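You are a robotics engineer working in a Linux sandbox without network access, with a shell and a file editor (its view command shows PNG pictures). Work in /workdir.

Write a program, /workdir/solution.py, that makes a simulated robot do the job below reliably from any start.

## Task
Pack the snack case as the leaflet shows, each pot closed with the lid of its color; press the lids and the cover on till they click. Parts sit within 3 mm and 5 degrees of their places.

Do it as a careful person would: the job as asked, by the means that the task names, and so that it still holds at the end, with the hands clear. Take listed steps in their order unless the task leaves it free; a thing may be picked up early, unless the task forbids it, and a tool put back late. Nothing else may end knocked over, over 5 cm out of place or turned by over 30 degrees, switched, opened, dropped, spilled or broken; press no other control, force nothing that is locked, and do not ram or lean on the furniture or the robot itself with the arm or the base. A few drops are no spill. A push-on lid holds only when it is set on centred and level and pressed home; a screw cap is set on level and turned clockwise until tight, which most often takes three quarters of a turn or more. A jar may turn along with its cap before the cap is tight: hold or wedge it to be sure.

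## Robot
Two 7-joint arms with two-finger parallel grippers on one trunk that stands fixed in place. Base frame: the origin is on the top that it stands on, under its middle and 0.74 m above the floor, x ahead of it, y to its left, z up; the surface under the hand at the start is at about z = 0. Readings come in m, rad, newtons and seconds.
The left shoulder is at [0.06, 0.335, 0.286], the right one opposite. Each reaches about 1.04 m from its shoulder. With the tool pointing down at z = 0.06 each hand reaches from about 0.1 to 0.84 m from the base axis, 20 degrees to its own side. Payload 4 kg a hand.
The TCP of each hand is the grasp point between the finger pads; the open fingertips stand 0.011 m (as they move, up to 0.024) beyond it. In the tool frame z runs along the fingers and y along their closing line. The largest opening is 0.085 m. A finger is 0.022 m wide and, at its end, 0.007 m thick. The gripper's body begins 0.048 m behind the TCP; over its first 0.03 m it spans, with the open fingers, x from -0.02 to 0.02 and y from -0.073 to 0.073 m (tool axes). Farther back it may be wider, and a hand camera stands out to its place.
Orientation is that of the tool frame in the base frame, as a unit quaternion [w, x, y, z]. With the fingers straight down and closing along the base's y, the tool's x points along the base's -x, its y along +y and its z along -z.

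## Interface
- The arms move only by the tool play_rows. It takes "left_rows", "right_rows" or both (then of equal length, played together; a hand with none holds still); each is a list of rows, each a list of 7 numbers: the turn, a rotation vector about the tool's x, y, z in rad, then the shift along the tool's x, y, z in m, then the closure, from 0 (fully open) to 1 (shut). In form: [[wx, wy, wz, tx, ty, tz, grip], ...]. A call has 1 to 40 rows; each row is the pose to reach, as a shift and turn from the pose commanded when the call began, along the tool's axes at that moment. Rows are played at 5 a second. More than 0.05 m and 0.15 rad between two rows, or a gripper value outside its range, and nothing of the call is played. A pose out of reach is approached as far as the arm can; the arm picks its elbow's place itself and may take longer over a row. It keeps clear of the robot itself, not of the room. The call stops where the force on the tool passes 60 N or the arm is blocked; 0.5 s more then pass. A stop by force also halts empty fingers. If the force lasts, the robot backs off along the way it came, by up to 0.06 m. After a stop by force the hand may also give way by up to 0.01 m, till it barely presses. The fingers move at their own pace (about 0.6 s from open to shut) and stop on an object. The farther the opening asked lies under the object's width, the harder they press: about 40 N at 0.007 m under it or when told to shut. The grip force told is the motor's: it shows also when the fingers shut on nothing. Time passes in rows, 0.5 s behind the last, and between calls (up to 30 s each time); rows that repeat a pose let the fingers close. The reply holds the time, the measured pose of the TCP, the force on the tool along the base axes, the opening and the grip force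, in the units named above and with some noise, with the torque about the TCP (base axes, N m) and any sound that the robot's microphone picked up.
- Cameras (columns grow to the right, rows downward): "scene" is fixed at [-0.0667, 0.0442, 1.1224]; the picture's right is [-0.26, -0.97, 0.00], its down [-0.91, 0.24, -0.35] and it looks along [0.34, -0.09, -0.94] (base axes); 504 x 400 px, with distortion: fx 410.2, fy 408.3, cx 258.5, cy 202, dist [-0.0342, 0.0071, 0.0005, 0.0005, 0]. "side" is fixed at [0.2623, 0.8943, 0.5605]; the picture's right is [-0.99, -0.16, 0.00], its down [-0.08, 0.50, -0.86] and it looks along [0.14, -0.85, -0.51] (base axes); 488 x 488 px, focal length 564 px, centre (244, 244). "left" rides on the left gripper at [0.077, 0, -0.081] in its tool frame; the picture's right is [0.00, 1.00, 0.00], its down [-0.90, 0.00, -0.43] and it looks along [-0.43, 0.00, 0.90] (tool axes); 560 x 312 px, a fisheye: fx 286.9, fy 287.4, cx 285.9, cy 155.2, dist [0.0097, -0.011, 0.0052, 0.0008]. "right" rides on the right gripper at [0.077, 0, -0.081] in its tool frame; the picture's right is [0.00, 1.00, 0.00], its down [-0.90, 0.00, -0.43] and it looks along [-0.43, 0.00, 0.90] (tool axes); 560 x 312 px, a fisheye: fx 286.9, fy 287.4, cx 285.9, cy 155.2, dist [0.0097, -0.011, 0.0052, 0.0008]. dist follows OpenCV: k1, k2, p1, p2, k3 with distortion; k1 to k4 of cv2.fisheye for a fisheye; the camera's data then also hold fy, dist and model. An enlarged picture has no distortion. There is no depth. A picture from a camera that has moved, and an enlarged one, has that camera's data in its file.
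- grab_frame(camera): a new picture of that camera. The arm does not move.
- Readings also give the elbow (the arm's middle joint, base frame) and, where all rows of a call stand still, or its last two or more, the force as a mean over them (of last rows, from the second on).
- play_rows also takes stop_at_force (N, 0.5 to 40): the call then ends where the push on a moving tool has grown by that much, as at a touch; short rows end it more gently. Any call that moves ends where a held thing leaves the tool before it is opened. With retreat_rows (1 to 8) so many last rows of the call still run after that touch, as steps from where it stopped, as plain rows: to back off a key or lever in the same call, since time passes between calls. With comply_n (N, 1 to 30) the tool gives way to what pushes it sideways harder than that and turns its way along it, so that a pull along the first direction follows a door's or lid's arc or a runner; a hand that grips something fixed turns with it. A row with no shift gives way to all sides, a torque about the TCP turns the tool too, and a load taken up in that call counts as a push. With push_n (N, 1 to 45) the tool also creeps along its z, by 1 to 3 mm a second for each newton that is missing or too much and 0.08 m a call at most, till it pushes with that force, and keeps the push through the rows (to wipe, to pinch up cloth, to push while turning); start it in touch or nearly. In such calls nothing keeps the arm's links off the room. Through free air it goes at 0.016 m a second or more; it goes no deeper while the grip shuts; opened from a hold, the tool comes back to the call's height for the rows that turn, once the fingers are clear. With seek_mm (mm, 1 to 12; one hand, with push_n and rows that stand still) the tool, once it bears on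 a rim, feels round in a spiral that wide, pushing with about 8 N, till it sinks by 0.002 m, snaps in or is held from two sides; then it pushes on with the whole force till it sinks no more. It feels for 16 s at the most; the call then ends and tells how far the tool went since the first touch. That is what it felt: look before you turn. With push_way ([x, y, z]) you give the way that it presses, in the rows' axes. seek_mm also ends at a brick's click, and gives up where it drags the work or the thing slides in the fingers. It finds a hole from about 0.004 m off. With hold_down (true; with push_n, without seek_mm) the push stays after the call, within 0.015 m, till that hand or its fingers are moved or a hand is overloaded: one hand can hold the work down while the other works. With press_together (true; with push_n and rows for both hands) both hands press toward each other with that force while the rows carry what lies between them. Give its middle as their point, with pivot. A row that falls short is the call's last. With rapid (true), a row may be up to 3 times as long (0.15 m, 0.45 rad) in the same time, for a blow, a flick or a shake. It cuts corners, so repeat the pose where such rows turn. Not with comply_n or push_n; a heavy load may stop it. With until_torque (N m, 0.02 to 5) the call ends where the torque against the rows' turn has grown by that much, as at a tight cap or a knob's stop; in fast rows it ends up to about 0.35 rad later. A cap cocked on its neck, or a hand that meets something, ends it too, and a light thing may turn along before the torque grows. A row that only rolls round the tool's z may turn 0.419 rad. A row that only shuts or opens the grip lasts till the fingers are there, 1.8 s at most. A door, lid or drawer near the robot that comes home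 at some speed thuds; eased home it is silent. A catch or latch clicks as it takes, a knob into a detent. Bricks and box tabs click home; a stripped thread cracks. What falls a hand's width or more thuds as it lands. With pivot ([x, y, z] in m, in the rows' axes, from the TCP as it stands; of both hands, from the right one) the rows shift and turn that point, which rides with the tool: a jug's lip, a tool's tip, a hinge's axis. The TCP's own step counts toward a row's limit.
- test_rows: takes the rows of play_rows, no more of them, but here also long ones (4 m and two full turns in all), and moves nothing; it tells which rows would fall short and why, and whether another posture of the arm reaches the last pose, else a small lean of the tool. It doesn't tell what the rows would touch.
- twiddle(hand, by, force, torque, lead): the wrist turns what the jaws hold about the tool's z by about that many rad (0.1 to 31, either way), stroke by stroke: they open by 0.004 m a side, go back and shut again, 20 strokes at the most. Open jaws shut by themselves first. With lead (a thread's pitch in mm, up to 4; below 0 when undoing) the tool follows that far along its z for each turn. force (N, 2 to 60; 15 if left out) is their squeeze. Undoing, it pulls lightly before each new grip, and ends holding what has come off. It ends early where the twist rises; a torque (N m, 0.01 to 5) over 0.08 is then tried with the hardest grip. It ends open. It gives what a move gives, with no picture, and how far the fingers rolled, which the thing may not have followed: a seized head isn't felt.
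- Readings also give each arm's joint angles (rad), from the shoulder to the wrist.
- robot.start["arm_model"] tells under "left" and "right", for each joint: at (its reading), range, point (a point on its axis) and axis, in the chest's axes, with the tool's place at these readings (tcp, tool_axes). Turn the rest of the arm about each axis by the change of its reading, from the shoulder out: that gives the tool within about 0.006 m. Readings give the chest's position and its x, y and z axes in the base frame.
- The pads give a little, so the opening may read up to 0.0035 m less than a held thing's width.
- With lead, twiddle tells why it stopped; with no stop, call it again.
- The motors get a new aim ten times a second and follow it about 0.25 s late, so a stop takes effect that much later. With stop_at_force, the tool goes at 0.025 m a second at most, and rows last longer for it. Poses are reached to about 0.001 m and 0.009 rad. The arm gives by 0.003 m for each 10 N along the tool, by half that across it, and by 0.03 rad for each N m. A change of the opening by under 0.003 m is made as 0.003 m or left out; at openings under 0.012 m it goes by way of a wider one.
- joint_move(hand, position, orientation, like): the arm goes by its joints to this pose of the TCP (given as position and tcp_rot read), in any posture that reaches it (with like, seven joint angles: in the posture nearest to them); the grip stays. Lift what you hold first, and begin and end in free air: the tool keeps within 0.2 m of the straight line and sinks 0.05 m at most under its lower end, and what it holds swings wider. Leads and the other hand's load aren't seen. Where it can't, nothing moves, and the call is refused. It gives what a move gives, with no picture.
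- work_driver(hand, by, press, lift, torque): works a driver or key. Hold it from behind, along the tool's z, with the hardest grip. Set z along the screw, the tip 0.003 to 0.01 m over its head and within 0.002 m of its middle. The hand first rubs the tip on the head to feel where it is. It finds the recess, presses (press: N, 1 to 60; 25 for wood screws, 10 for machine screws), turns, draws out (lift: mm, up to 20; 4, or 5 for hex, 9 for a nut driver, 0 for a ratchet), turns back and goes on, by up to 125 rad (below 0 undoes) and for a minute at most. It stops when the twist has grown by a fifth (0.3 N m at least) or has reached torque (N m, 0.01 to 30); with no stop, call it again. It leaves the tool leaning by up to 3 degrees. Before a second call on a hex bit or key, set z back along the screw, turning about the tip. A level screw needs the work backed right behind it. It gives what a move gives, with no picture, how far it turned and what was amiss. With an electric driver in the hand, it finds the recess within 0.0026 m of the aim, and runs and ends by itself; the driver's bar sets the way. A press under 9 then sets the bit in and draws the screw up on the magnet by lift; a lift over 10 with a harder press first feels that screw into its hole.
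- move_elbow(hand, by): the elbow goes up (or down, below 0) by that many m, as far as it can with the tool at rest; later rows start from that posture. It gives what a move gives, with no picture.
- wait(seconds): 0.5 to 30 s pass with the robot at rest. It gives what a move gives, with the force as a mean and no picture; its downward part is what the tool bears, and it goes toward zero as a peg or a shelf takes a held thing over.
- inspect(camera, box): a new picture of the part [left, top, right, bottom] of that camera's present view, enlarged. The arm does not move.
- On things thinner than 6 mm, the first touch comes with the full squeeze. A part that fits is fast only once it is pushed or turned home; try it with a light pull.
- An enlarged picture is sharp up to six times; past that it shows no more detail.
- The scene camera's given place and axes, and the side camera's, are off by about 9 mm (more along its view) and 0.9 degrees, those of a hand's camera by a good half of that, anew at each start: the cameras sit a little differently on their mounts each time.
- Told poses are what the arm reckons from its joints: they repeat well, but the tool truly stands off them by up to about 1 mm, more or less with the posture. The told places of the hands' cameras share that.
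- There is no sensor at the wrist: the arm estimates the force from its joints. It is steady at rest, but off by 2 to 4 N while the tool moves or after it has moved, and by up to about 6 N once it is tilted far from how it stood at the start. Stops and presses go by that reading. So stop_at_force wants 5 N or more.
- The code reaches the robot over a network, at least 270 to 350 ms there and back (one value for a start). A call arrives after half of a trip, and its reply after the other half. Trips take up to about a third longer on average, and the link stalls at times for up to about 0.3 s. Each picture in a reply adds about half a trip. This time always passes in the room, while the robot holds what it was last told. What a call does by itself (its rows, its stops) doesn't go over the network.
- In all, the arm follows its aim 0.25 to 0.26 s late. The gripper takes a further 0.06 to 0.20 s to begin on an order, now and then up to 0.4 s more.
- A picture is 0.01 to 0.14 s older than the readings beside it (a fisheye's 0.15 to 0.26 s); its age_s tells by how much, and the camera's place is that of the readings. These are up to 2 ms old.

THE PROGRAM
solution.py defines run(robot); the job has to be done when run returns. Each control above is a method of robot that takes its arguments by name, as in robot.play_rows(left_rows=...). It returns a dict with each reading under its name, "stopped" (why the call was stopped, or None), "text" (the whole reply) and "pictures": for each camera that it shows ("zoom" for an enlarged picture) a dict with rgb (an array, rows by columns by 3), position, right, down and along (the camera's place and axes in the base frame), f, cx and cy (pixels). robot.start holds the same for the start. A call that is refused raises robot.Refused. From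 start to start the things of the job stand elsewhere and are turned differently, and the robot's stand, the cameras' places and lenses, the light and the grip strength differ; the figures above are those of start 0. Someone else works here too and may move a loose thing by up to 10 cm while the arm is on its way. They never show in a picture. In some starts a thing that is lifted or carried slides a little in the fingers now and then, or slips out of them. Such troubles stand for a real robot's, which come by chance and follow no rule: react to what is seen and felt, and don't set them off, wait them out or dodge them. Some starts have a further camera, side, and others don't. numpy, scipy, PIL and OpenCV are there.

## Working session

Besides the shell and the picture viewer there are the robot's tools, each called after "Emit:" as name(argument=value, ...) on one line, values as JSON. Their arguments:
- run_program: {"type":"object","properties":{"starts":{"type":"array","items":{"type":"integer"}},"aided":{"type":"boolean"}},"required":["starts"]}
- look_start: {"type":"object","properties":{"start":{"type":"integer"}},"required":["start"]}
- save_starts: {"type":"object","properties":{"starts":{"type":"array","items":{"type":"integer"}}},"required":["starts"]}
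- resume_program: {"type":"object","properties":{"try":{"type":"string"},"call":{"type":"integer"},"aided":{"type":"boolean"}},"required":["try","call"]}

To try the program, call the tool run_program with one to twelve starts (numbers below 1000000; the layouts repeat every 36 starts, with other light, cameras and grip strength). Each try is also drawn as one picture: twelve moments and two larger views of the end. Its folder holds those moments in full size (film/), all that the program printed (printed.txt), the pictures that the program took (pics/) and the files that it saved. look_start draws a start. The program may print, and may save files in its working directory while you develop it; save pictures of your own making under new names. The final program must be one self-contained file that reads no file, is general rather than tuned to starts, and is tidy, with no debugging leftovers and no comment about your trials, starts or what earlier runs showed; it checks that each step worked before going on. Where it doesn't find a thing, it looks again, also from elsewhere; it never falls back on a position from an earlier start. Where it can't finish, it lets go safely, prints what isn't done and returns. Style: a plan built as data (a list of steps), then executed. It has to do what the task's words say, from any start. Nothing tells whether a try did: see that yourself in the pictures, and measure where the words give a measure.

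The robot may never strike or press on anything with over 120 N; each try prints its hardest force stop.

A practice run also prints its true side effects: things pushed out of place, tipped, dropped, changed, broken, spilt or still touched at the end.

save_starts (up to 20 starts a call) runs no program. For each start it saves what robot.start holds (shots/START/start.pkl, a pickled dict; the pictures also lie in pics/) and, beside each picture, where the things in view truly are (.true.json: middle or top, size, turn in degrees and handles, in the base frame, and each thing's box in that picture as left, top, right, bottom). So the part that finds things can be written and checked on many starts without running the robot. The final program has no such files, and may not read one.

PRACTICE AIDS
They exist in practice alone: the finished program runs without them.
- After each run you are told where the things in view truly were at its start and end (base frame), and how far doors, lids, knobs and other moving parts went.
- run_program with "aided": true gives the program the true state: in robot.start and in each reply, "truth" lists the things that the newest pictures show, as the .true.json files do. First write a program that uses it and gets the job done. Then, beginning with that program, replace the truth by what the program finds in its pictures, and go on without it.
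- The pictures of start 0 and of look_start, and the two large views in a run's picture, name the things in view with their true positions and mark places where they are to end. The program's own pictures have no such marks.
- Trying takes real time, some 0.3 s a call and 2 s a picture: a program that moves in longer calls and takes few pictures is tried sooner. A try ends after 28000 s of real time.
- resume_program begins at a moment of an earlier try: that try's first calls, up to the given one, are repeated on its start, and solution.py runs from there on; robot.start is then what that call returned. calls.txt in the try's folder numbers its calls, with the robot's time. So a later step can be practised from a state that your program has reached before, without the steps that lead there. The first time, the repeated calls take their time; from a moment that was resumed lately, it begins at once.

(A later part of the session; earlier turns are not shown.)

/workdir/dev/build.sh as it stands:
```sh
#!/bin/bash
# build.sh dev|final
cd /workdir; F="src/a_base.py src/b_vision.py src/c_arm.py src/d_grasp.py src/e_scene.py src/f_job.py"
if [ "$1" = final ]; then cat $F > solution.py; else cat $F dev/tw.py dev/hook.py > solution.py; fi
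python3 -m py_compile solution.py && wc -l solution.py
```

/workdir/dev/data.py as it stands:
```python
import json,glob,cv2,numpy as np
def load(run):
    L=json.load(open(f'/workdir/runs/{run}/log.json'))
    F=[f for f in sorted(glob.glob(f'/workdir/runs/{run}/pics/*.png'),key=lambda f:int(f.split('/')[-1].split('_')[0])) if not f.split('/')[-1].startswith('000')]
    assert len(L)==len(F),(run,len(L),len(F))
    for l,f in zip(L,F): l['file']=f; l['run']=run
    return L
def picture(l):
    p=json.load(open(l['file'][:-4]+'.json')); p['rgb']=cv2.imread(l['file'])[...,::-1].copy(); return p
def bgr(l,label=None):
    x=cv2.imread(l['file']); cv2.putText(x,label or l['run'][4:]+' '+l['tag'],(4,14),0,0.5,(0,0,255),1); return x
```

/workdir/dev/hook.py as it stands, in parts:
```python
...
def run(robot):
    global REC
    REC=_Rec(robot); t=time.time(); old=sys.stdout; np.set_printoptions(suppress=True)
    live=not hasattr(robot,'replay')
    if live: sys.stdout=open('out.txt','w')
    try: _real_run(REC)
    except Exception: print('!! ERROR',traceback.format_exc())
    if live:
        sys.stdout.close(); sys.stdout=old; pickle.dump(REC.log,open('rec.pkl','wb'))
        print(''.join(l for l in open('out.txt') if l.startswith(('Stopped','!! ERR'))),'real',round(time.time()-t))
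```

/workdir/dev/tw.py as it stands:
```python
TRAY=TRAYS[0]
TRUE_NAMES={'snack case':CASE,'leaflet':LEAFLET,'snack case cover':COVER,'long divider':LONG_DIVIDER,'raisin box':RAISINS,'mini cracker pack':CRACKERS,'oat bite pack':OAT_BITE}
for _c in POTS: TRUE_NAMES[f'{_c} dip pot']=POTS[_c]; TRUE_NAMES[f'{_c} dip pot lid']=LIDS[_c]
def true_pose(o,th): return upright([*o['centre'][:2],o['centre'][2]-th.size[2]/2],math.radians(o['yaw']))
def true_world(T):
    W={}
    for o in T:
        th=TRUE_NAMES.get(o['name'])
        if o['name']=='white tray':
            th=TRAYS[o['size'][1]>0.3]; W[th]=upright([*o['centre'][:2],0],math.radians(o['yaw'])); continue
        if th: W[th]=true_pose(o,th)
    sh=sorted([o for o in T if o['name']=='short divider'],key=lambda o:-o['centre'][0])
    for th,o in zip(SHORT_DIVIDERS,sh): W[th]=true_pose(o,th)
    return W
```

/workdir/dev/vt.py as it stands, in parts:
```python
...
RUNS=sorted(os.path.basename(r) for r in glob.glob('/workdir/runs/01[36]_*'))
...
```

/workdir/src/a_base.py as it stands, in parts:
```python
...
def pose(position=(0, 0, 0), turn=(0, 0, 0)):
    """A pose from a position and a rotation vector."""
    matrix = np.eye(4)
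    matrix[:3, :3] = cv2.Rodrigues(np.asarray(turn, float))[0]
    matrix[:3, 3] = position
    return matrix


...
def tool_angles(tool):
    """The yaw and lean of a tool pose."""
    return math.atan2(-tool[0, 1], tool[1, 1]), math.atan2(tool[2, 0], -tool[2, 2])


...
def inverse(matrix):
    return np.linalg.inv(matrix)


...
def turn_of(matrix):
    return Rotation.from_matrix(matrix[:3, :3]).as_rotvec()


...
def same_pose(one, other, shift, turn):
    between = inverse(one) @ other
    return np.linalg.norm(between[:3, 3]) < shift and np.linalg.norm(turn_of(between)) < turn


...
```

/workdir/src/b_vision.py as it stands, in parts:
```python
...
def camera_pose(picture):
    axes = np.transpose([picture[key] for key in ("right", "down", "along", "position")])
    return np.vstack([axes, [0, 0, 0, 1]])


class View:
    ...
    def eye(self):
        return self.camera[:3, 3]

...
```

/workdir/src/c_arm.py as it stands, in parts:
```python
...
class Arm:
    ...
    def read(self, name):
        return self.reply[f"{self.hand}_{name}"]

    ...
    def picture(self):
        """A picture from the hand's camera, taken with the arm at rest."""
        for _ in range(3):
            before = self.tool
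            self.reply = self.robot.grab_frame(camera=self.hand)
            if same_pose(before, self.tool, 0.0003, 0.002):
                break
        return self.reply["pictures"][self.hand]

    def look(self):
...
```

Emit:
run_program(starts=[1,3,4,6], aided=true)

```text
start 1: the program ran to its end; ended at 14 s after 5 calls; force stops 0; side effects: none; picture: runs/017_start1/film.png
truly, at the start (base frame, m): snack case middle [0.361, -0.099, 0.028], turned -92.0 degrees; long divider middle [0.298, -0.404, 0.03], turned -90.0 degrees; short divider middle [0.258, -0.404, 0.03], turned -90.0 degrees; short divider middle [0.218, -0.403, 0.03], turned -90.0 degrees; red dip pot middle [0.36, 0.223, 0.023], turned -89.0 degrees; yellow dip pot middle [0.361, 0.138, 0.023], turned -89.0 degrees; blue dip pot middle [0.321, 0.299, 0.023], turned -6.0 degrees; raisin box middle [0.448, 0.194, 0.016], turned -113.0 degrees; mini cracker pack middle [0.449, 0.28, 0.02], turned 148.0 degrees; oat bite pack middle [0.171, 0.111, 0.01], turned 52.0 degrees; red dip pot lid middle [0.218, 0.032, 0.006], turned 153.0 degrees; yellow dip pot lid middle [0.269, 0.155, 0.011], turned 109.0 degrees; blue dip pot lid middle [0.225, -0.157, 0.006], turned -70.0 degrees; snack case cover middle [0.407, -0.404, 0.02], turned -90.0 degrees; white tray middle [0.343, -0.404, 0.012], turned -90.0 degrees; white tray middle [0.36, 0.223, 0.006], turned -89.0 degrees
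truly, at the end (base frame, m): snack case middle [0.361, -0.099, 0.028], turned -92.0 degrees; long divider middle [0.298, -0.404, 0.03], turned -90.0 degrees; short divider middle [0.258, -0.404, 0.03], turned -90.0 degrees; short divider middle [0.218, -0.403, 0.03], turned -90.0 degrees; red dip pot middle [0.36, 0.223, 0.023], turned -89.0 degrees; yellow dip pot middle [0.361, 0.138, 0.023], turned -89.0 degrees; blue dip pot middle [0.321, 0.299, 0.023], turned -6.0 degrees; raisin box middle [0.448, 0.194, 0.016], turned -113.0 degrees; mini cracker pack middle [0.449, 0.28, 0.02], turned 148.0 degrees; oat bite pack middle [0.171, 0.111, 0.01], turned 52.0 degrees; red dip pot lid middle [0.218, 0.032, 0.006], turned 153.0 degrees; yellow dip pot lid middle [0.269, 0.155, 0.011], turned 109.0 degrees; blue dip pot lid middle [0.225, -0.157, 0.006], turned -70.0 degrees; snack case cover middle [0.407, -0.404, 0.02], turned -90.0 degrees; white tray middle [0.343, -0.404, 0.012], turned -90.0 degrees; white tray middle [0.36, 0.223, 0.006], turned -89.0 degrees
!! ERROR Traceback (most recent call last):
  File "solution.py", line 1567, in run
    try: _real_run(REC)
         ~~~~~~~~~^^^^^
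  File "solution.py", line 1482, in run
    packer.survey()
    ~~~~~~~~~~~~~^^
  File "solution.py", line 1080, in survey
    views += self.calibrated(arm, self.sweep(arm))
                                  ~~~~~~~~~~^^^^^
  File "solution.py", line 1094, in sweep
    shots.append((arm.picture(), finger_blocks(arm.tool, arm.width)))
                  ~~~~~~~~~~~^^
  File "solution.py", line 759, in picture
    if same_pose(before, self.tool, 0.0003, 0.002):
                         ^^^^^^^^^
  File "solution.py", line 731, in tool
    w, x, y, z = self.read("tcp_rot")
                 ~~~~~~~~~^^^^^^^^^^^
  File "solution.py", line 727, in read
    return self.reply[f"{self.hand}_{name}"]
           ~~~~~~~~~~^^^^^^^^^^^^^^^^^^^^^^^
KeyError: 'left_tcp_rot'

start 3: the program ran to its end; ended at 14 s after 5 calls; force stops 0; side effects: none; picture: runs/017_start3/film.png
truly, at the start (base frame, m): snack case middle [0.355, -0.04, 0.028], turned -90.0 degrees; long divider middle [0.303, -0.329, 0.03], turned -87.0 degrees; short divider middle [0.263, -0.332, 0.03], turned -87.0 degrees; short divider middle [0.223, -0.334, 0.03], turned -87.0 degrees; red dip pot middle [0.365, 0.25, 0.023], turned -88.0 degrees; yellow dip pot middle [0.102, 0.14, 0.018], turned 2.0 degrees; blue dip pot middle [0.362, 0.335, 0.023], turned -88.0 degrees; raisin box middle [0.48, 0.206, 0.016], turned 101.0 degrees; mini cracker pack middle [0.23, -0.004, 0.015], turned 96.0 degrees; oat bite pack middle [0.483, 0.438, 0.01], turned 158.0 degrees; red dip pot lid middle [0.336, 0.438, 0.006], turned 22.0 degrees; yellow dip pot lid middle [0.254, 0.356, 0.011], turned -136.0 degrees; blue dip pot lid middle [0.334, 0.174, 0.011], turned 127.0 degrees; snack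 case cover middle [0.411, -0.323, 0.02], turned -87.0 degrees; leaflet middle [0.641, -0.079, 0.133], turned -91.0 degrees; white tray middle [0.365, 0.25, 0.006], turned -88.0 degrees
truly, at the end (base frame, m): snack case middle [0.355, -0.04, 0.028], turned -90.0 degrees; long divider middle [0.303, -0.329, 0.03], turned -87.0 degrees; short divider middle [0.263, -0.332, 0.03], turned -87.0 degrees; short divider middle [0.223, -0.334, 0.03], turned -87.0 degrees; red dip pot middle [0.365, 0.25, 0.023], turned -88.0 degrees; yellow dip pot middle [0.102, 0.14, 0.018], turned 2.0 degrees; blue dip pot middle [0.362, 0.335, 0.023], turned -88.0 degrees; raisin box middle [0.48, 0.206, 0.016], turned 101.0 degrees; mini cracker pack middle [0.23, -0.004, 0.015], turned 96.0 degrees; oat bite pack middle [0.483, 0.438, 0.01], turned 158.0 degrees; red dip pot lid middle [0.336, 0.438, 0.006], turned 22.0 degrees; yellow dip pot lid middle [0.254, 0.356, 0.011], turned -136.0 degrees; blue dip pot lid middle [0.334, 0.174, 0.011], turned 127.0 degrees; snack case cover middle [0.411, -0.323, 0.02], turned -87.0 degrees; white tray middle [0.365, 0.25, 0.006], turned -88.0 degrees; white tray middle [0.348, -0.327, 0.012], turned -87.0 degrees
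!! ERROR Traceback (most recent call last):
  File "solution.py", line 1567, in run
    try: _real_run(REC)
         ~~~~~~~~~^^^^^
  File "solution.py", line 1482, in run
    packer.survey()
    ~~~~~~~~~~~~~^^
  File "solution.py", line 1080, in survey
    views += self.calibrated(arm, self.sweep(arm))
                                  ~~~~~~~~~~^^^^^
  File "solution.py", line 1094, in sweep
    shots.append((arm.picture(), finger_blocks(arm.tool, arm.width)))
                  ~~~~~~~~~~~^^
  File "solution.py", line 759, in picture
    if same_pose(before, self.tool, 0.0003, 0.002):
                         ^^^^^^^^^
  File "solution.py", line 731, in tool
    w, x, y, z = self.read("tcp_rot")
                 ~~~~~~~~~^^^^^^^^^^^
  File "solution.py", line 727, in read
    return self.reply[f"{self.hand}_{name}"]
           ~~~~~~~~~~^^^^^^^^^^^^^^^^^^^^^^^
KeyError: 'left_tcp_rot'

start 4: the program ran to its end; ended at 18 s after 5 calls; force stops 0; side effects: none; picture: runs/017_start4/film.png
truly, at the start (base frame, m): snack case middle [0.377, -0.141, 0.028], turned -88.0 degrees; long divider middle [0.313, -0.427, 0.03], turned -92.0 degrees; short divider middle [0.273, -0.425, 0.03], turned -92.0 degrees; short divider middle [0.233, -0.424, 0.03], turned -92.0 degrees; red dip pot middle [0.345, 0.155, 0.023], turned -90.0 degrees; yellow dip pot middle [0.237, -0.065, 0.018], turned 43.0 degrees; blue dip pot middle [0.308, 0.063, 0.023], turned 80.0 degrees; raisin box middle [0.433, 0.07, 0.016], turned -85.0 degrees; mini cracker pack middle [0.513, 0.125, 0.015], turned 12.0 degrees; oat bite pack middle [0.285, 0.365, 0.01], turned -24.0 degrees; red dip pot lid middle [0.556, 0.227, 0.006], turned 86.0 degrees; yellow dip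 pot lid middle [0.237, 0.216, 0.011], turned -77.0 degrees; blue dip pot lid middle [0.13, 0.072, 0.006], turned -162.0 degrees; snack case cover middle [0.422, -0.43, 0.02], turned -92.0 degrees; leaflet middle [0.643, -0.178, 0.133], turned -88.0 degrees; white tray middle [0.345, 0.155, 0.006], turned -90.0 degrees
truly, at the end (base frame, m): snack case middle [0.377, -0.141, 0.028], turned -88.0 degrees; long divider middle [0.313, -0.427, 0.03], turned -92.0 degrees; short divider middle [0.273, -0.425, 0.03], turned -92.0 degrees; short divider middle [0.233, -0.424, 0.03], turned -92.0 degrees; red dip pot middle [0.345, 0.155, 0.023], turned -90.0 degrees; yellow dip pot middle [0.237, -0.065, 0.018], turned 43.0 degrees; blue dip pot middle [0.308, 0.063, 0.023], turned 80.0 degrees; raisin box middle [0.433, 0.07, 0.016], turned -85.0 degrees; mini cracker pack middle [0.513, 0.125, 0.015], turned 12.0 degrees; oat bite pack middle [0.285, 0.365, 0.01], turned -24.0 degrees; red dip pot lid middle [0.556, 0.227, 0.006], turned 86.0 degrees; yellow dip pot lid middle [0.237, 0.216, 0.011], turned -77.0 degrees; blue dip pot lid middle [0.13, 0.072, 0.006], turned -162.0 degrees; snack case cover middle [0.422, -0.43, 0.02], turned -92.0 degrees; white tray middle [0.358, -0.428, 0.012], turned -92.0 degrees
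!! ERROR Traceback (most recent call last):
  File "solution.py", line 1567, in run
    try: _real_run(REC)
         ~~~~~~~~~^^^^^
  File "solution.py", line 1482, in run
    packer.survey()
    ~~~~~~~~~~~~~^^
  File "solution.py", line 1080, in survey
    views += self.calibrated(arm, self.sweep(arm))
                                  ~~~~~~~~~~^^^^^
  File "solution.py", line 1094, in sweep
    shots.append((arm.picture(), finger_blocks(arm.tool, arm.width)))
                  ~~~~~~~~~~~^^
  File "solution.py", line 759, in picture
    if same_pose(before, self.tool, 0.0003, 0.002):
                         ^^^^^^^^^
  File "solution.py", line 731, in tool
    w, x, y, z = self.read("tcp_rot")
                 ~~~~~~~~~^^^^^^^^^^^
  File "solution.py", line 727, in read
    return self.reply[f"{self.hand}_{name}"]
           ~~~~~~~~~~^^^^^^^^^^^^^^^^^^^^^^^
KeyError: 'left_tcp_rot'

start 6: the program ran to its end; ended at 18 s after 5 calls; force stops 0; side effects: none; picture: runs/017_start6/film.png
truly, at the start (base frame, m): snack case middle [0.348, -0.017, 0.028], turned -91.0 degrees; long divider middle [0.306, -0.305, 0.03], turned -88.0 degrees; short divider middle [0.266, -0.306, 0.03], turned -88.0 degrees; short divider middle [0.226, -0.307, 0.03], turned -88.0 degrees; red dip pot middle [0.346, 0.303, 0.023], turned -90.0 degrees; yellow dip pot middle [0.145, 0.231, 0.018], turned 178.0 degrees; blue dip pot middle [0.345, 0.388, 0.023], turned -90.0 degrees; raisin box middle [0.573, 0.292, 0.011], turned 112.0 degrees; mini cracker pack middle [0.068, 0.223, 0.015], turned 70.0 degrees; oat bite pack middle [0.46, 0.517, 0.01], turned -137.0 degrees; red dip pot lid middle [0.141, 0.427, 0.006], turned 2.0 degrees; yellow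 dip pot lid middle [0.445, 0.379, 0.011], turned -33.0 degrees; blue dip pot lid middle [0.147, -0.095, 0.006], turned -53.0 degrees; snack case cover middle [0.415, -0.302, 0.02], turned -88.0 degrees; white tray middle [0.346, 0.303, 0.006], turned -90.0 degrees; leaflet middle [0.635, 0.01, 0.133], turned -90.0 degrees
truly, at the end (base frame, m): snack case middle [0.348, -0.017, 0.028], turned -91.0 degrees; long divider middle [0.306, -0.305, 0.03], turned -88.0 degrees; short divider middle [0.266, -0.306, 0.03], turned -88.0 degrees; short divider middle [0.226, -0.307, 0.03], turned -88.0 degrees; red dip pot middle [0.346, 0.303, 0.023], turned -90.0 degrees; yellow dip pot middle [0.145, 0.231, 0.018], turned 178.0 degrees; blue dip pot middle [0.345, 0.388, 0.023], turned -90.0 degrees; raisin box middle [0.573, 0.292, 0.011], turned 112.0 degrees; mini cracker pack middle [0.068, 0.223, 0.015], turned 70.0 degrees; oat bite pack middle [0.46, 0.517, 0.01], turned -137.0 degrees; red dip pot lid middle [0.141, 0.427, 0.006], turned 2.0 degrees; yellow dip pot lid middle [0.445, 0.379, 0.011], turned -33.0 degrees; blue dip pot lid middle [0.147, -0.095, 0.006], turned -53.0 degrees; snack case cover middle [0.415, -0.302, 0.02], turned -88.0 degrees; white tray middle [0.346, 0.303, 0.006], turned -90.0 degrees
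!! ERROR Traceback (most recent call last):
  File "solution.py", line 1567, in run
    try: _real_run(REC)
         ~~~~~~~~~^^^^^
  File "solution.py", line 1482, in run
    packer.survey()
    ~~~~~~~~~~~~~^^
  File "solution.py", line 1080, in survey
    views += self.calibrated(arm, self.sweep(arm))
                                  ~~~~~~~~~~^^^^^
  File "solution.py", line 1094, in sweep
    shots.append((arm.picture(), finger_blocks(arm.tool, arm.width)))
                  ~~~~~~~~~~~^^
  File "solution.py", line 759, in picture
    if same_pose(before, self.tool, 0.0003, 0.002):
                         ^^^^^^^^^
  File "solution.py", line 731, in tool
    w, x, y, z = self.read("tcp_rot")
                 ~~~~~~~~~^^^^^^^^^^^
  File "solution.py", line 727, in read
    return self.reply[f"{self.hand}_{name}"]
           ~~~~~~~~~~^^^^^^^^^^^^^^^^^^^^^^^
KeyError: 'left_tcp_rot'
```

```bash
cd /workdir && cat > dev/ed.py <<'E'
def sub(path, old, new):
    path='/workdir/'+path
    s=open(path).read(); assert s.count(old)==1,(path,old,s.count(old)); open(path,'w').write(s.replace(old,new))
def between(path, a, b, new):
    path='/workdir/'+path
    s=open(path).read(); assert s.count(a)==1,(a,s.count(a)); i=s.index(a); j=s.index(b,i+1) if b else len(s); open(path,'w').write(s[:i]+new+s[j:])
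E
cd dev && python3 - <<'E'
from ed import *
sub('src/c_arm.py','''            before = self.tool
            self.reply = self.robot.grab_frame(camera=self.hand)
            if same_pose(before, self.tool, 0.0003, 0.002):
                break
        return self.reply["pictures"][self.hand]
''','''            picture = self.robot.grab_frame(camera=self.hand)["pictures"][self.hand]
            if same_pose(self.tool @ self.camera, camera_pose(picture), 0.0004, 0.0025):
                break
            self.reply = self.robot.wait(seconds=0.5)
        return picture
''')
E
cd .. && dev/build.sh dev; head -c 700 runs/017_start1/pics/*5_left.json; python3 - <<'E'
import pickle
L=pickle.load(open('/workdir/runs/017_start1/rec.pkl','rb'))
for n,k,r in L: print(n,[x for x in r.keys() if not x.startswith(('left_','right_'))], len(r))
print(L[-1][2]['text'][:300]); print(L[-2][2]['left_tcp_rot'],L[-2][2]['left_position'])
E
```

```text
1571 solution.pyhead: cannot open 'runs/017_start1/pics/*5_left.json' for reading: No such file or directory
Traceback (most recent call last):
  File "<stdin>", line 2, in <module>
FileNotFoundError: [Errno 2] No such file or directory: '/workdir/runs/017_start1/rec.pkl'
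```

Emit:
run_program(starts=[3], aided=true)

```text
start 3: the program ran to its end; ended at 917 s after 751 calls; force stops 0; side effects: none; picture: runs/018_start3/film.png
truly, at the start (base frame, m): snack case middle [0.355, -0.04, 0.028], turned -90.0 degrees; long divider middle [0.303, -0.329, 0.03], turned -87.0 degrees; short divider middle [0.263, -0.332, 0.03], turned -87.0 degrees; short divider middle [0.223, -0.334, 0.03], turned -87.0 degrees; red dip pot middle [0.365, 0.25, 0.023], turned -88.0 degrees; yellow dip pot middle [0.102, 0.14, 0.018], turned 2.0 degrees; blue dip pot middle [0.362, 0.335, 0.023], turned -88.0 degrees; raisin box middle [0.48, 0.206, 0.016], turned 101.0 degrees; mini cracker pack middle [0.23, -0.004, 0.015], turned 96.0 degrees; oat bite pack middle [0.483, 0.438, 0.01], turned 158.0 degrees; red dip pot lid middle [0.336, 0.438, 0.006], turned 22.0 degrees; yellow dip pot lid middle [0.254, 0.356, 0.011], turned -136.0 degrees; blue dip pot lid middle [0.334, 0.174, 0.011], turned 127.0 degrees; snack case cover middle [0.411, -0.323, 0.02], turned -87.0 degrees; leaflet middle [0.641, -0.079, 0.133], turned -91.0 degrees; white tray middle [0.365, 0.25, 0.006], turned -88.0 degrees
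truly, at the end (base frame, m): snack case middle [0.356, -0.038, 0.028], turned -90.0 degrees; long divider middle [0.356, -0.038, 0.027], turned -90.0 degrees; short divider middle [0.356, -0.079, 0.027], turned 0.0 degrees; short divider middle [0.355, 0.002, 0.027], turned 0.0 degrees; red dip pot middle [0.398, 0.044, 0.024], turned -55.0 degrees; yellow dip pot middle [0.317, -0.038, 0.024], turned 33.0 degrees; blue dip pot middle [0.396, -0.119, 0.024], turned 138.0 degrees; raisin box middle [0.48, 0.206, 0.016], turned 101.0 degrees; mini cracker pack middle [0.23, -0.004, 0.015], turned 96.0 degrees; oat bite pack middle [0.483, 0.438, 0.01], turned 158.0 degrees; red dip pot lid middle [0.336, 0.438, 0.006], turned 22.0 degrees; yellow dip pot lid middle [0.254, 0.356, 0.011], turned -136.0 degrees; blue dip pot lid middle [0.334, 0.174, 0.011], turned 127.0 degrees; snack case cover middle [0.411, -0.323, 0.02], turned -87.0 degrees; white tray middle [0.348, -0.327, 0.012], turned -87.0 degrees
6 -0.039  0.   ] ca39/196 ca18/201
  [587] measure_load  stray 0.6 68.1 !!e(-1.4,-1.6,-1.9,0.0) tilt 0/0 ca29/176 po41/91 po41/91
red pot: the snack case is not where it was
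[595] 727s !! regroup ca19/41 ca22/31
  [598] aim_camera True right [ 0.37 -0.02  0.22] [-2.36 -0.  ] 
  [604] spot snack case [ 0.356 -0.038  0.   ] ca40/196 ca18/202
  [612] measure_load  stray 0.6 67.7 !!e(-1.8,-1.4,-2.3,0.0) tilt 0/0 ca30/177 po41/93 po41/93
red pot: the snack case is not where it was
[620] 756s !! regroup ca19/43 ca18/49
  [623] aim_camera True right [ 0.37 -0.02  0.22] [-2.36 -0.  ] 
  [629] spot snack case [ 0.356 -0.038  0.   ] ca40/196 ca17/201
  [637] measure_load  stray 0.6 67.7 !!e(-1.5,-1.7,-1.3,0.0) tilt 0/0 ca29/179 po42/91 po41/91
red pot: the snack case is not where it was
[645] 785s !! regroup ca19/41 ca20/35
  [648] aim_camera True right [ 0.38 -0.02  0.22] [-2.35  0.  ] 
  [654] spot snack case [ 0.356 -0.038  0.   ] ca40/197 ca18/201
  [662] measure_load  stray 1.0 67.6 e(-1.6,-1.2,-1.4,0.0) tilt 0/0 ca30/176 po41/91 po41/93
red pot: the snack case is not where it was
[670] 814s !! regroup ca20/41 ca21/37
  [673] aim_camera True right [ 0.37 -0.02  0.22] [-2.35 -0.  ] 
  [679] spot snack case [ 0.356 -0.038  0.   ] ca39/196 ca15/167
  [687] measure_load  stray 0.7 67.9 !!e(-1.5,-1.6,-2.1,0.0) tilt 0/0 ca30/180 po42/91 po42/91
red pot: the snack case is not where it was
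[695] 843s !! regroup ca21/41 ca21/38
  [698] aim_camera True right [ 0.38 -0.02  0.22] [-2.35 -0.  ] 
  [704] spot snack case [ 0.356 -0.038  0.   ] ca39/196 ca12/183
  [712] measure_load  stray 1.2 67.8 !!e(-2.1,-2.4,-2.2,0.0) tilt 0/0 ca29/179 po43/91 po43/93
red pot: the snack case is not where it was
[720] 872s !! regroup ca20/46 ca21/41
  [723] aim_camera True right [ 0.38 -0.02  0.22] [-2.35 -0.  ] 
  [729] spot snack case [ 0.356 -0.039  0.   ] ca40/198 ca13/166
  [737] measure_load  stray 0.9 67.8 !!e(-1.2,-1.2,-2.2,0.0) tilt 0/0 ca29/177 po41/93 po42/93
red pot: the snack case is not where it was
[745] 901s !! regroup ca20/40 ca22/37
Stopped: the red pot would not go into its place.
[748] 910s !! regroup ca20/40 ca22/37
Not done: the red pot is not in its place.
Not done: the blue lid is not in its place.
Not done: the yellow lid is not in its place.
Not done: the red lid is not in its place.
Not done: the oat bite pack is not in its place.
Not done: the cracker pack is not in its place.
Not done: the raisin box is not in its place.
Not done: the cover is not in its place.
```

```bash
cd /workdir && sed -i "s/live=not hasattr(robot,'replay')/live=type(robot).__name__!='Replay'/" dev/hook.py && ls runs/018_start3 && head -95 runs/018_start3/printed.txt | cut -c1-150
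```

```text
calls.txt
film
film.png
pics
printed.txt
solution.py
  [26] spot snack case [ 0.351 -0.049  0.   ] ca34/445 ca33/260
  [113] spot long divider [ 0.304 -0.33   0.009] di43/352 di19/295
  [113] spot first short divider [ 0.223 -0.334  0.009] di40/467 di40/439
  [113] spot second short divider [ 0.264 -0.332  0.009] di40/439 di13/210
  [113] spot divider tray [ 0.349 -0.326  0.   ] tr53/315 tr25/336
  [113] spot snack tray [0.366 0.248 0.   ] tr46/309 tr6/266
  [113] spot cover [ 0.412 -0.323  0.005] co47/267
  [113] spot blue pot [0.362 0.334 0.005] po30/207 po15/445
  [113] spot yellow pot [0.102 0.14  0.   ] po30/337 po13/291
  [113] spot red pot [0.365 0.25  0.005] po39/373 po18/159
  [113] spot blue lid [0.335 0.173 0.005] li37/368 li8/272
  [113] spot yellow lid [0.254 0.356 0.005] li36/364 li12/223
  [113] spot red lid [0.337 0.438 0.   ] li33/179
  [113] spot oat bite pack [0.484 0.437 0.   ] pa41/164 pa40/163
  [113] spot cracker pack [ 0.23  -0.004  0.   ] pa43/359 pa41/360
  [113] spot raisin box [0.481 0.205 0.005] pa41/339 pa40/341
[113] 148s == long divider
  [115] approach left [1.63 0.17] [-4.  0. 44.] 
  [121] measure e(-0.5,-0.6,0.0,-0.0) tilt 0/0 di87/54
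  [128] measure e(-0.4,-0.6,0.0,0.1) tilt 0/0 di53/30
  [134] aim_camera True right [ 0.47 -0.07  0.25] [ 2.88 -0.4 ] 
  [146] measure_load  stray 2.1 87.0 e(-0.1,-1.1,-1.4,0.5) tilt 1/0 ca49/94 di65/19 ca26/195 di62/125 di62/125
  [159] measure_load  stray 1.8 59.4 e(0.3,-2.5,0.3,-0.1) tilt 1/0 ca49/85 di68/20 ca35/250 di49/112 di50/112
  [172] measure_load  stray 0.6 57.5 e(0.3,-2.0,1.5,-0.1) tilt 0/0 ca45/82 di66/21 ca34/207 di67/113 di67/113
   [173] stopped in row 7 (left hand): touch; the commanded pose now li
  [185] measure_load R stray 1.2 48.2 e(0.2,-1.6,-0.1,-0.4) tilt 3/4 ca44/78 di67/22 ca34/240 di46/112 di46/112
  [199] measure_load  stray 0.5 57.1 e(0.1,-1.6,-0.2,0.1) tilt 0/1 ca49/83 di68/23 ca34/233 di50/110 di50/110
   [200] stopped in row 7 (left hand): touch; the commanded pose now li
  [212] measure_load R stray 1.6 48.3 e(-0.6,-1.7,0.0,-0.1) tilt 3/4 ca41/78 di87/26 ca34/198 di47/109 di47/109
  [226] measure_load  stray 0.8 58.3 e(-0.8,-1.6,0.6,-0.1) tilt 1/1 ca48/84 di94/22 ca38/195 di62/108 di62/108
  [239] measure_load  stray 0.7 57.0 e(-0.9,-1.5,1.3,-0.2) tilt 0/0 ca45/84 di65/21 ca38/198 di64/108 di64/108
   [240] stopped in row 10 (left hand): touch; the commanded pose now l
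  [252] measure_load R stray 6.2 46.7 !!e(-0.9,3.1,-0.7,-0.3) tilt 6/7 ca47/76 di93/20 ca34/205 di47/107 di46/107
  [266] measure_load  stray 2.5 57.8 e(-0.6,0.6,-0.4,0.2) tilt 1/1 ca52/88 di67/23 ca32/246 di66/106 di65/106
  [279] measure_load  stray 0.9 56.1 e(-0.7,0.9,-0.2,0.2) tilt 0/1 ca51/87 di65/22 ca33/249 di68/105 di68/105
  [292] measure_load  stray 2.3 56.8 e(-0.8,-1.2,0.3,0.2) tilt 0/1 ca47/87 di65/22 ca33/207 di57/103 di56/103
   [293] stopped in row 20 (left hand): touch; the commanded pose now l
  [305] measure_load R stray 1.6 0.6 e(-0.6,-1.5,0.3,0.1) tilt 0/0 ca47/67 di64/20 ca27/214 di43/96 di43/97
  [313] check stray 1.6 0.6 e(-0.5,-2.5,0.3,0.1) tilt 0/0 ca51/181 di63/53
[313] 371s == first short divider
  [317] approach left [ 1.63 -0.  ] [-20.  -0.  42.] 
  [323] measure e(-0.7,-0.2,0.0,-0.0) tilt 0/0 di59/57
  [330] measure e(-0.5,-0.2,0.0,0.0) tilt 0/0 di53/48
  [336] aim_camera True right [ 0.38 -0.11  0.25] [ 1.83 -0.39] 
  [348] measure_load  stray 1.5 91.1 e(0.3,0.6,0.7,0.2) tilt 0/0 ca50/236 di63/32 ca48/158 di67/118 di67/118
  [361] measure_load  stray 0.7 56.4 e(-0.3,0.2,1.2,-0.4) tilt 0/0 ca47/219 di62/30 ca48/182 di70/103 di70/103
   [362] stopped in row 20 (left hand): touch; the commanded pose now l
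  [374] measure_load R stray 0.7 2.0 e(0.5,0.5,1.3,0.1) tilt 1/0 ca45/165 di51/30 ca47/125 di41/48 di39/57
  [382] check stray 0.5 2.0 e(0.5,-0.3,1.3,-0.0) tilt 1/0 ca50/287 di72/57
[382] 454s == second short divider
  [386] approach left [ 1.63 -0.01] [-20.  -0.  42.] 
  [392] measure e(-0.7,-0.0,0.0,-0.0) tilt 0/0 di82/57
  [399] measure e(-0.6,-0.0,0.0,0.0) tilt 0/0 di53/48
  [405] aim_camera True right [ 0.38 -0.19  0.25] [ 1.83 -0.4 ] 
  [417] measure_load  stray 0.9 89.2 e(-0.2,0.4,0.0,-0.4) tilt 0/0 ca44/338 di63/31 ca33/321 di56/121 di56/121
  [430] measure_load  stray 0.4 56.0 e(-1.1,0.7,-0.4,-0.1) tilt 0/0 ca43/328 di61/30 ca35/217 di53/105 di53/105
   [431] stopped in row 20 (left hand): touch; the commanded pose now l
  [443] measure_load R stray 1.7 0.6 e(0.7,1.3,0.4,-0.0) tilt 0/0 ca43/240 di57/32 ca38/146 di39/54 di39/54
  [451] check stray 1.7 0.6 e(0.7,1.0,0.4,-0.1) tilt 0/0 ca46/392 di57/57
[451] 538s == blue pot
  [455] approach left [-1.57  0.17] [ 0.  4. 36.] 
  [461] measure e(-0.4,-0.7,0.0,0.0) tilt 0/0 po44/96
  [468] measure e(-0.6,-0.9,0.0,0.0) tilt 0/0 po43/96
  [478] measure_load  stray 1.2 66.4 e(-0.5,-0.1,1.4,0.0) tilt 0/1 ca33/195 po36/86 po39/86
  [486] measure_load R stray 0.6 0.0 e(-0.6,0.8,-0.0,0.0) tilt 0/0 ca56/80 po37/86
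  [494] check stray 0.5 0.0 e(-0.9,0.5,0.0,0.0) tilt 0/0 ca45/266 po41/96
[494] 596s == yellow pot
  [498] approach right [-3.14 -0.  ] [-0.  0. 34.] 
  [504] measure e(-0.1,-0.8,0.0,0.0) tilt 0/0 po37/96
  [511] measure e(-0.0,-1.1,0.0,0.0) tilt 0/0 po37/106
  [521] measure_load  stray 0.8 67.6 e(-1.8,1.3,0.6,0.0) tilt 0/0 ca51/304 po37/91 po39/91
   [523] stopped in row 3 (right hand): touch; the commanded pose now l
  [529] measure_load R stray 1.4 0.0 e(-0.7,0.4,-0.0,0.0) tilt 0/0 ca49/224 po37/93
  [537] check stray 1.4 0.0 e(-0.7,1.0,0.0,0.0) tilt 0/0 ca49/367 po41/96
[537] 656s == red pot
  [539] approach right [-2.88 -0.01] [-0. -0. 34.] 
  [545] measure e(1.8,0.2,0.0,0.0) tilt 0/0 po27/96
  [552] measure e(-0.2,-0.7,0.0,0.0) tilt 0/0 po42/106
  [562] measure_load  stray 2.1 65.8 !!e(-1.2,-2.0,-2.2,0.0) tilt 0/0 ca31/177 po32/91 po42/91
red pot: the snack case is not where it was
[570] 698s !! regroup ca20/46 ca20/39
  [573] aim_camera True right [ 0.37 -0.02  0.22] [-2.36  0.  ] 
  [579] spot snack case [ 0.356 -0.039  0.   ] ca39/196 ca18/201
  [587] measure_load  stray 0.6 68.1 !!e(-1.4,-1.6,-1.9,0.0) tilt 0/0 ca29/176 po41/91 po41/91
red pot: the snack case is not where it was
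[595] 727s !! regroup ca19/41 ca22/31
  [598] aim_camera True right [ 0.37 -0.02  0.22] [-2.36 -0.  ] 
  [604] spot snack case [ 0.356 -0.038  0.   ] ca40/196 ca18/202
  [612] measure_load  stray 0.6 67.7 !!e(-1.8,-1.4,-2.3,0.0) tilt 0/0 ca30/177 po41/93 po41/93
red pot: the snack case is not where it was
[620] 756s !! regroup ca19/43 ca18/49
  [623] aim_camera True right [ 0.37 -0.02  0.22] [-2.36 -0.  ] 
  [629] spot snack case [ 0.356 -0.038  0.   ] ca40/196 ca17/201
  [637] measure_load  stray 0.6 67.7 !!e(-1.5,-1.7,-1.3,0.0) tilt 0/0 ca29/179 po42/91 po41/91
red pot: the snack case is not where it was
```

```bash
cd /workdir && sed -n 130,147p runs/018_start3/calls.txt | cut -c1-100; ls runs/018_start3/pics | sed -n 100,112p; ls runs/018_start3/pics | wc -l; cat start0/pics/000_left.json | tr -d ' \n'; echo; for f in $(ls runs/018_start3/pics/*.json | sed -n 50,53p); do cat $f | tr -d ' \n' | cut -c1-330; echo; done; python3 -c "
import pickle;s=pickle.load(open('shots/3/start.pkl','rb'));print({k:v for k,v in s['pictures']['left'].items() if k!='rgb'}); print(s['left_position'],s['left_tcp_rot'])"
```

```text
130 187.5 s play_rows
131 187.8 s test_rows
132 191.4 s play_rows
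133 191.8 s test_rows
134 196.4 s play_rows
135 196.7 s grab_frame
136 198.2 s wait
137 198.5 s grab_frame
138 199.9 s wait
139 200.2 s grab_frame
140 201.8 s wait
141 202.1 s grab_frame
142 203.5 s wait
143 203.9 s grab_frame
144 205.4 s wait
145 205.7 s grab_frame
146 207.1 s wait
147 209.6 s play_rows
150_left.png
160_left.json
160_left.png
162_left.json
162_left.png
164_left.json
164_left.png
166_right.json
166_right.png
168_right.json
168_right.png
170_right.json
170_right.png
580
{"position":[0.3629,0.132,0.3754],"right":[-0.0008,1.0,-0.0018],"down":[0.9024,0.0014,0.431],"along":[0.431,-0.0013,-0.9024],"f":286.9,"cx":285.9,"cy":155.2,"fy":287.4,"dist":[0.0097,-0.011,0.0052,0.0008],"model":"fisheye","age_s":0.219}
{"position":[0.3054,-0.3871,0.1474],"right":[-0.9983,-0.058,0.0004],"down":[-0.0556,0.9602,0.2737],"along":[-0.0162,0.2732,-0.9618],"f":286.9,"cx":285.9,"cy":155.2,"fy":287.4,"dist":[0.0097,-0.011,0.0052,0.0008],"model":"fisheye","age_s":0.202}

{"position":[0.3557,-0.098,0.2335],"right":[-1.0,-0.0065,-0.0028],"down":[-0.0069,0.962,0.2729],"along":[0.001,0.2729,-0.962],"f":286.9,"cx":285.9,"cy":155.2,"fy":287.4,"dist":[0.0097,-0.011,0.0052,0.0008],"model":"fisheye","age_s":0.202}

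{"position":[0.3557,-0.098,0.2335],"right":[-1.0,-0.0065,-0.0028],"down":[-0.0069,0.962,0.2728],"along":[0.001,0.2728,-0.9621],"f":286.9,"cx":285.9,"cy":155.2,"fy":287.4,"dist":[0.0097,-0.011,0.0052,0.0008],"model":"fisheye","age_s":0.202}

{"position":[0.3557,-0.098,0.2335],"right":[-1.0,-0.0065,-0.0028],"down":[-0.0069,0.962,0.2728],"along":[0.001,0.2729,-0.962],"f":286.9,"cx":285.9,"cy":155.2,"fy":287.4,"dist":[0.0097,-0.011,0.0052,0.0008],"model":"fisheye","age_s":0.192}

{'position': array([0.4279, 0.3842, 0.3306]), 'right': array([ 7.e-04,  1.e+00, -1.e-03]), 'down': array([ 9.000e-01, -1.000e-04,  4.359e-01]), 'along': array([ 0.4359, -0.0012, -0.9   ]), 'f': 286.9, 'cx': 285.9, 'cy': 155.2, 'fy': 287.4, 'dist': array([ 0.0097, -0.011 ,  0.0052,  0.0008]), 'model': 'fisheye', 'age_s': 0.183}
[0.5059, 0.3841, 0.2486] [0.003, 0.001, 1.0, -0.001]
```

```bash
cd /workdir/dev && export OMP_NUM_THREADS=1 && cat > q2.py <<'E'
from vt import *
for run in RUNS[10:14]:
    L=load(run); s=pickle.load(open(f"/workdir/shots/{run[9:]}/start.pkl",'rb'))
    for h in('left','right'):
        w,x,y,z=s[h+'_tcp_rot']; t=pose(s[h+'_position'],Rotation.from_quat([x,y,z,w]).as_rotvec()); c0=inverse(t)@camera_pose(s['pictures'][h])
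        D=[inverse(np.array(l['tool'])@c0)@camera_pose(json.load(open(l['file'][:-4]+'.json'))) for l in L if l.get('hand')==h and 'zoom' not in l['tag']]
        E=np.array([[*d[:3,3],*turn_of(d)] for d in D])*1000
        print(run,h,'c0',1000*c0[:3,3],'med',np.median(E,0),'mad',np.median(np.abs(E-np.median(E,0)),0),'q90',np.quantile(np.abs(E-np.median(E,0)),.9,axis=0))
E
python3 q2.py
```

```text
016_start1 left c0 [ 77.3  -0.9 -82.6] med [ 1.2  0.1  0.2  0.9 -1.4 -0.3] mad [0.3 0.5 0.3 0.7 0.9 0.8] q90 [0.8 0.9 0.5 2.3 1.9 1.6]
016_start1 right c0 [ 75.6  -0.1 -81.7] med [ 0.3 -1.4 -0.4  0.5  0.1 -0.9] mad [1.  0.6 0.3 0.7 0.8 0.7] q90 [1.3 1.2 0.8 2.  2.4 1.6]
016_start12 left c0 [ 77.3  -0.5 -82.4] med [ 0.8  0.5  0.1 -1.4 -1.   0.1] mad [0.5 0.3 0.3 0.8 0.9 0.7] q90 [1.1 0.8 0.6 1.9 2.  1.7]
016_start12 right c0 [ 75.8  -0.4 -81.7] med [ 0.7 -0.4  0.  -1.5 -0.6 -1.4] mad [0.8 0.2 0.3 0.9 1.2 0.6] q90 [1.3 1.4 0.6 1.8 2.1 1.7]
016_start13 left c0 [ 77.4  -1.  -82.8] med [ 1.2  0.1  0.4  1.4 -1.1  0.6] mad [0.5 0.5 0.4 0.7 0.6 0.6] q90 [1.  1.1 0.7 1.5 1.9 2. ]
016_start13 right c0 [ 75.6  -0.  -81.3] med [ 0.7 -1.3 -0.7  1.2  0.8 -0.3] mad [0.7 0.5 0.3 0.6 0.5 0.5] q90 [1.8 1.3 0.6 1.4 1.5 1.5]
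016_start3 left c0 [ 77.5  -0.2 -82.5] med [ 0.5  0.2  0.2 -0.5 -1.3 -0.1] mad [0.4 0.3 0.2 0.9 0.9 0.7] q90 [1.1 0.7 0.5 2.3 1.8 1.4]
016_start3 right c0 [ 76.   -0.9 -81.6] med [ 0.9 -0.5 -0.2  1.1 -1.2 -1.1] mad [0.5 0.6 0.3 0.8 1.1 0.6] q90 [1.1 1.5 0.6 1.9 2.4 1.8]
```

```bash
cd /workdir/dev && export OMP_NUM_THREADS=1 && cat > q2.py <<'E'
from vt import *
for run in RUNS[10:16]:
    L=load(run)
    for h in('left','right'):
        ls=[l for l in L if l.get('hand')==h and 'zoom' not in l['tag']]
        T=np.array([l['tool'] for l in ls]); C=np.array([camera_pose(json.load(open(l['file'][:-4]+'.json'))) for l in ls])
        A=np.concatenate([T[:,:3,:3],np.tile(np.eye(3),(len(T),1,1))],2).reshape(-1,6); b=(C[:,:3,3]-T[:,:3,3]).ravel()
        A=np.vstack([A,[0,0,1,0,0,0]]); b=np.r_[b,-0.081]
        x=np.linalg.lstsq(A,b,rcond=None)[0]; r=(b-A@x)[:-1].reshape(-1,3)*1000
        print(run,h,len(ls),'mount',1000*x[:3],'base',1000*x[3:],'res sd',r.std(0).round(2),'mad',np.median(np.abs(r),0).round(2))
L=load('016_start1'); 
for l in [l for l in L if l.get('hand')=='right' and 'zoom' not in l['tag']][:22]:
    T=np.array(l['tool']); C=camera_pose(json.load(open(l['file'][:-4]+'.json'))); print(l['tag'][:12].ljust(12),1000*T[:3,3],round(tool_angles(T)[0],1),1000*(C[:3,3]-(T@MOUNT)[:3,3]),1000*turn_of(C@inverse(T@MOUNT)))
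E
python3 q2.py
```

```text
016_start1 left 37 mount [ 77.   -0.  -81.1] base [-0.5 -0.7  1.3] res sd [0.3 0.3 0.3] mad [0.1 0.2 0.3]
016_start1 right 42 mount [ 76.9   0.  -81. ] base [ 1.3 -0.2  0.4] res sd [0.2 0.2 0.2] mad [0.1 0.2 0.2]
016_start12 left 52 mount [ 76.9   0.  -81.3] base [-0.5 -0.5  1.2] res sd [0.3 0.3 0.3] mad [0.2 0.2 0.2]
016_start12 right 27 mount [ 77.   -0.1 -81.1] base [ 1.  -0.7  0.3] res sd [0.2 0.3 0.3] mad [0.1 0.2 0.2]
016_start13 left 49 mount [ 76.9   0.  -81.1] base [-0.3 -0.8  1.5] res sd [0.3 0.3 0.3] mad [0.2 0.2 0.2]
016_start13 right 32 mount [ 76.9  -0.  -81. ] base [ 1.3 -0.1  0.4] res sd [0.2 0.2 0.3] mad [0.1 0.2 0.2]
016_start3 left 37 mount [ 76.9  -0.1 -81. ] base [-0.7 -0.2  1.5] res sd [0.2 0.3 0.2] mad [0.1 0.2 0.2]
016_start3 right 46 mount [ 76.9  -0.  -81.2] base [ 0.7 -0.8  0.2] res sd [0.2 0.3 0.3] mad [0.2 0.2 0.2]
016_start4 left 52 mount [ 76.9   0.  -81.5] base [-0.7 -0.1  1. ] res sd [0.2 0.3 0.3] mad [0.1 0.2 0.1]
016_start4 right 27 mount [ 76.9   0.  -80.9] base [ 0.6 -1.   0.5] res sd [0.2 0.2 0.3] mad [0.2 0.1 0.2]
016_start6 left 47 mount [ 76.9   0.1 -81. ] base [-0.1  0.6  1.3] res sd [0.3 0.2 0.3] mad [0.2 0.1 0.2]
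016_start6 right 32 mount [ 77.   -0.  -81.3] base [-1.  -0.3  0.1] res sd [0.3 0.2 0.3] mad [0.2 0.2 0.2]
survey       [ 360.  -579.5  270.4] 1.6 [ 1.1 -0.6  0.2] [ 2.8 -0.9  1.8]
survey       [ 429.4 -349.6  269.6] 1.6 [ 1.3 -0.4  0.4] [ 2.8 -0.6  1.7]
survey       [ 379.5 -100.   269.8] 1.6 [ 1.4 -0.5  0.2] [ 3.  -0.8  1.6]
calib        [361.2 -99.4 140.3] 1.5 [ 1.2 -0.1  0.4] [1.7 0.  2. ]
calib        [360.7 -99.3 140.2] 3.0 [ 0.8 -0.4  0.7] [ 1.  -2.1 -1.4]
calib        [361.  -99.  140.1] -1.7 [ 1.3 -0.2  0.5] [-0.1  0.8  0.9]
calib        [360.6 -98.6 140.1] -0.1 [1.2 0.  0.5] [ 0.1 -2.6  0.1]
hover long d [ 298.1 -407.7  124.3] -1.6 [ 1.5 -0.2  0.5] [-1.5  0.1 -1. ]
down long di [ 298.1 -407.9   48.4] -1.6 [ 0.9 -0.3  0.9] [-0.9 -2.7 -0.1]
lifted long  [ 297.7 -408.2  112.7] -1.6 [ 1.5 -0.7  0.1] [ 1.1 -0.2  0.1]
held long di [360.8 -94.8 112.1] 1.5 [ 1.1 -0.3  0.3] [ 1.9 -1.2  1.1]
done long di [361.6 -93.9 123.3] 1.5 [ 1.6  0.  -0.1] [ 1.1 -0.9  0.9]
hover blue p [319.8 299.4 113.7] -0.1 [ 1.7 -0.4  0.1] [ 1.4 -2.2 -1. ]
down blue po [321.1 298.5  38.6] -0.1 [ 1.4 -0.1  0.6] [ 1.8 -2.  -0.8]
lifted blue  [320.7 299.1 106.3] -0.1 [ 1.3 -0.5  0.2] [-0.3 -2.1 -0.2]
held blue po [ 397.9 -181.   104.8] -1.6 [ 1.2 -0.2  0.5] [ 0.6 -0.8  1.1]
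done blue po [ 398.5 -180.1  115.5] -1.6 [ 1.2 -0.3 -0.3] [-0.3  0.4  1.1]
hover red po [359.4 223.3 114.5] 2.6 [ 1.1 -0.4  0. ] [ 2.1 -0.8 -0.9]
down red pot [359.9 223.1  39. ] 2.6 [1.2 0.1 1. ] [ 2.5 -0.9 -1.1]
lifted red p [359.9 222.7 107.6] 2.6 [ 1.2 -0.   0.1] [ 0.3 -0.7  0.6]
held red pot [404.  -20.7 106.4] 2.3 [ 1.1 -0.2  0.3] [ 2.  -2.1  0.3]
done red pot [403.5 -21.  115.4] 2.3 [1.3 0.2 0.3] [0.7 0.6 0.8]
```

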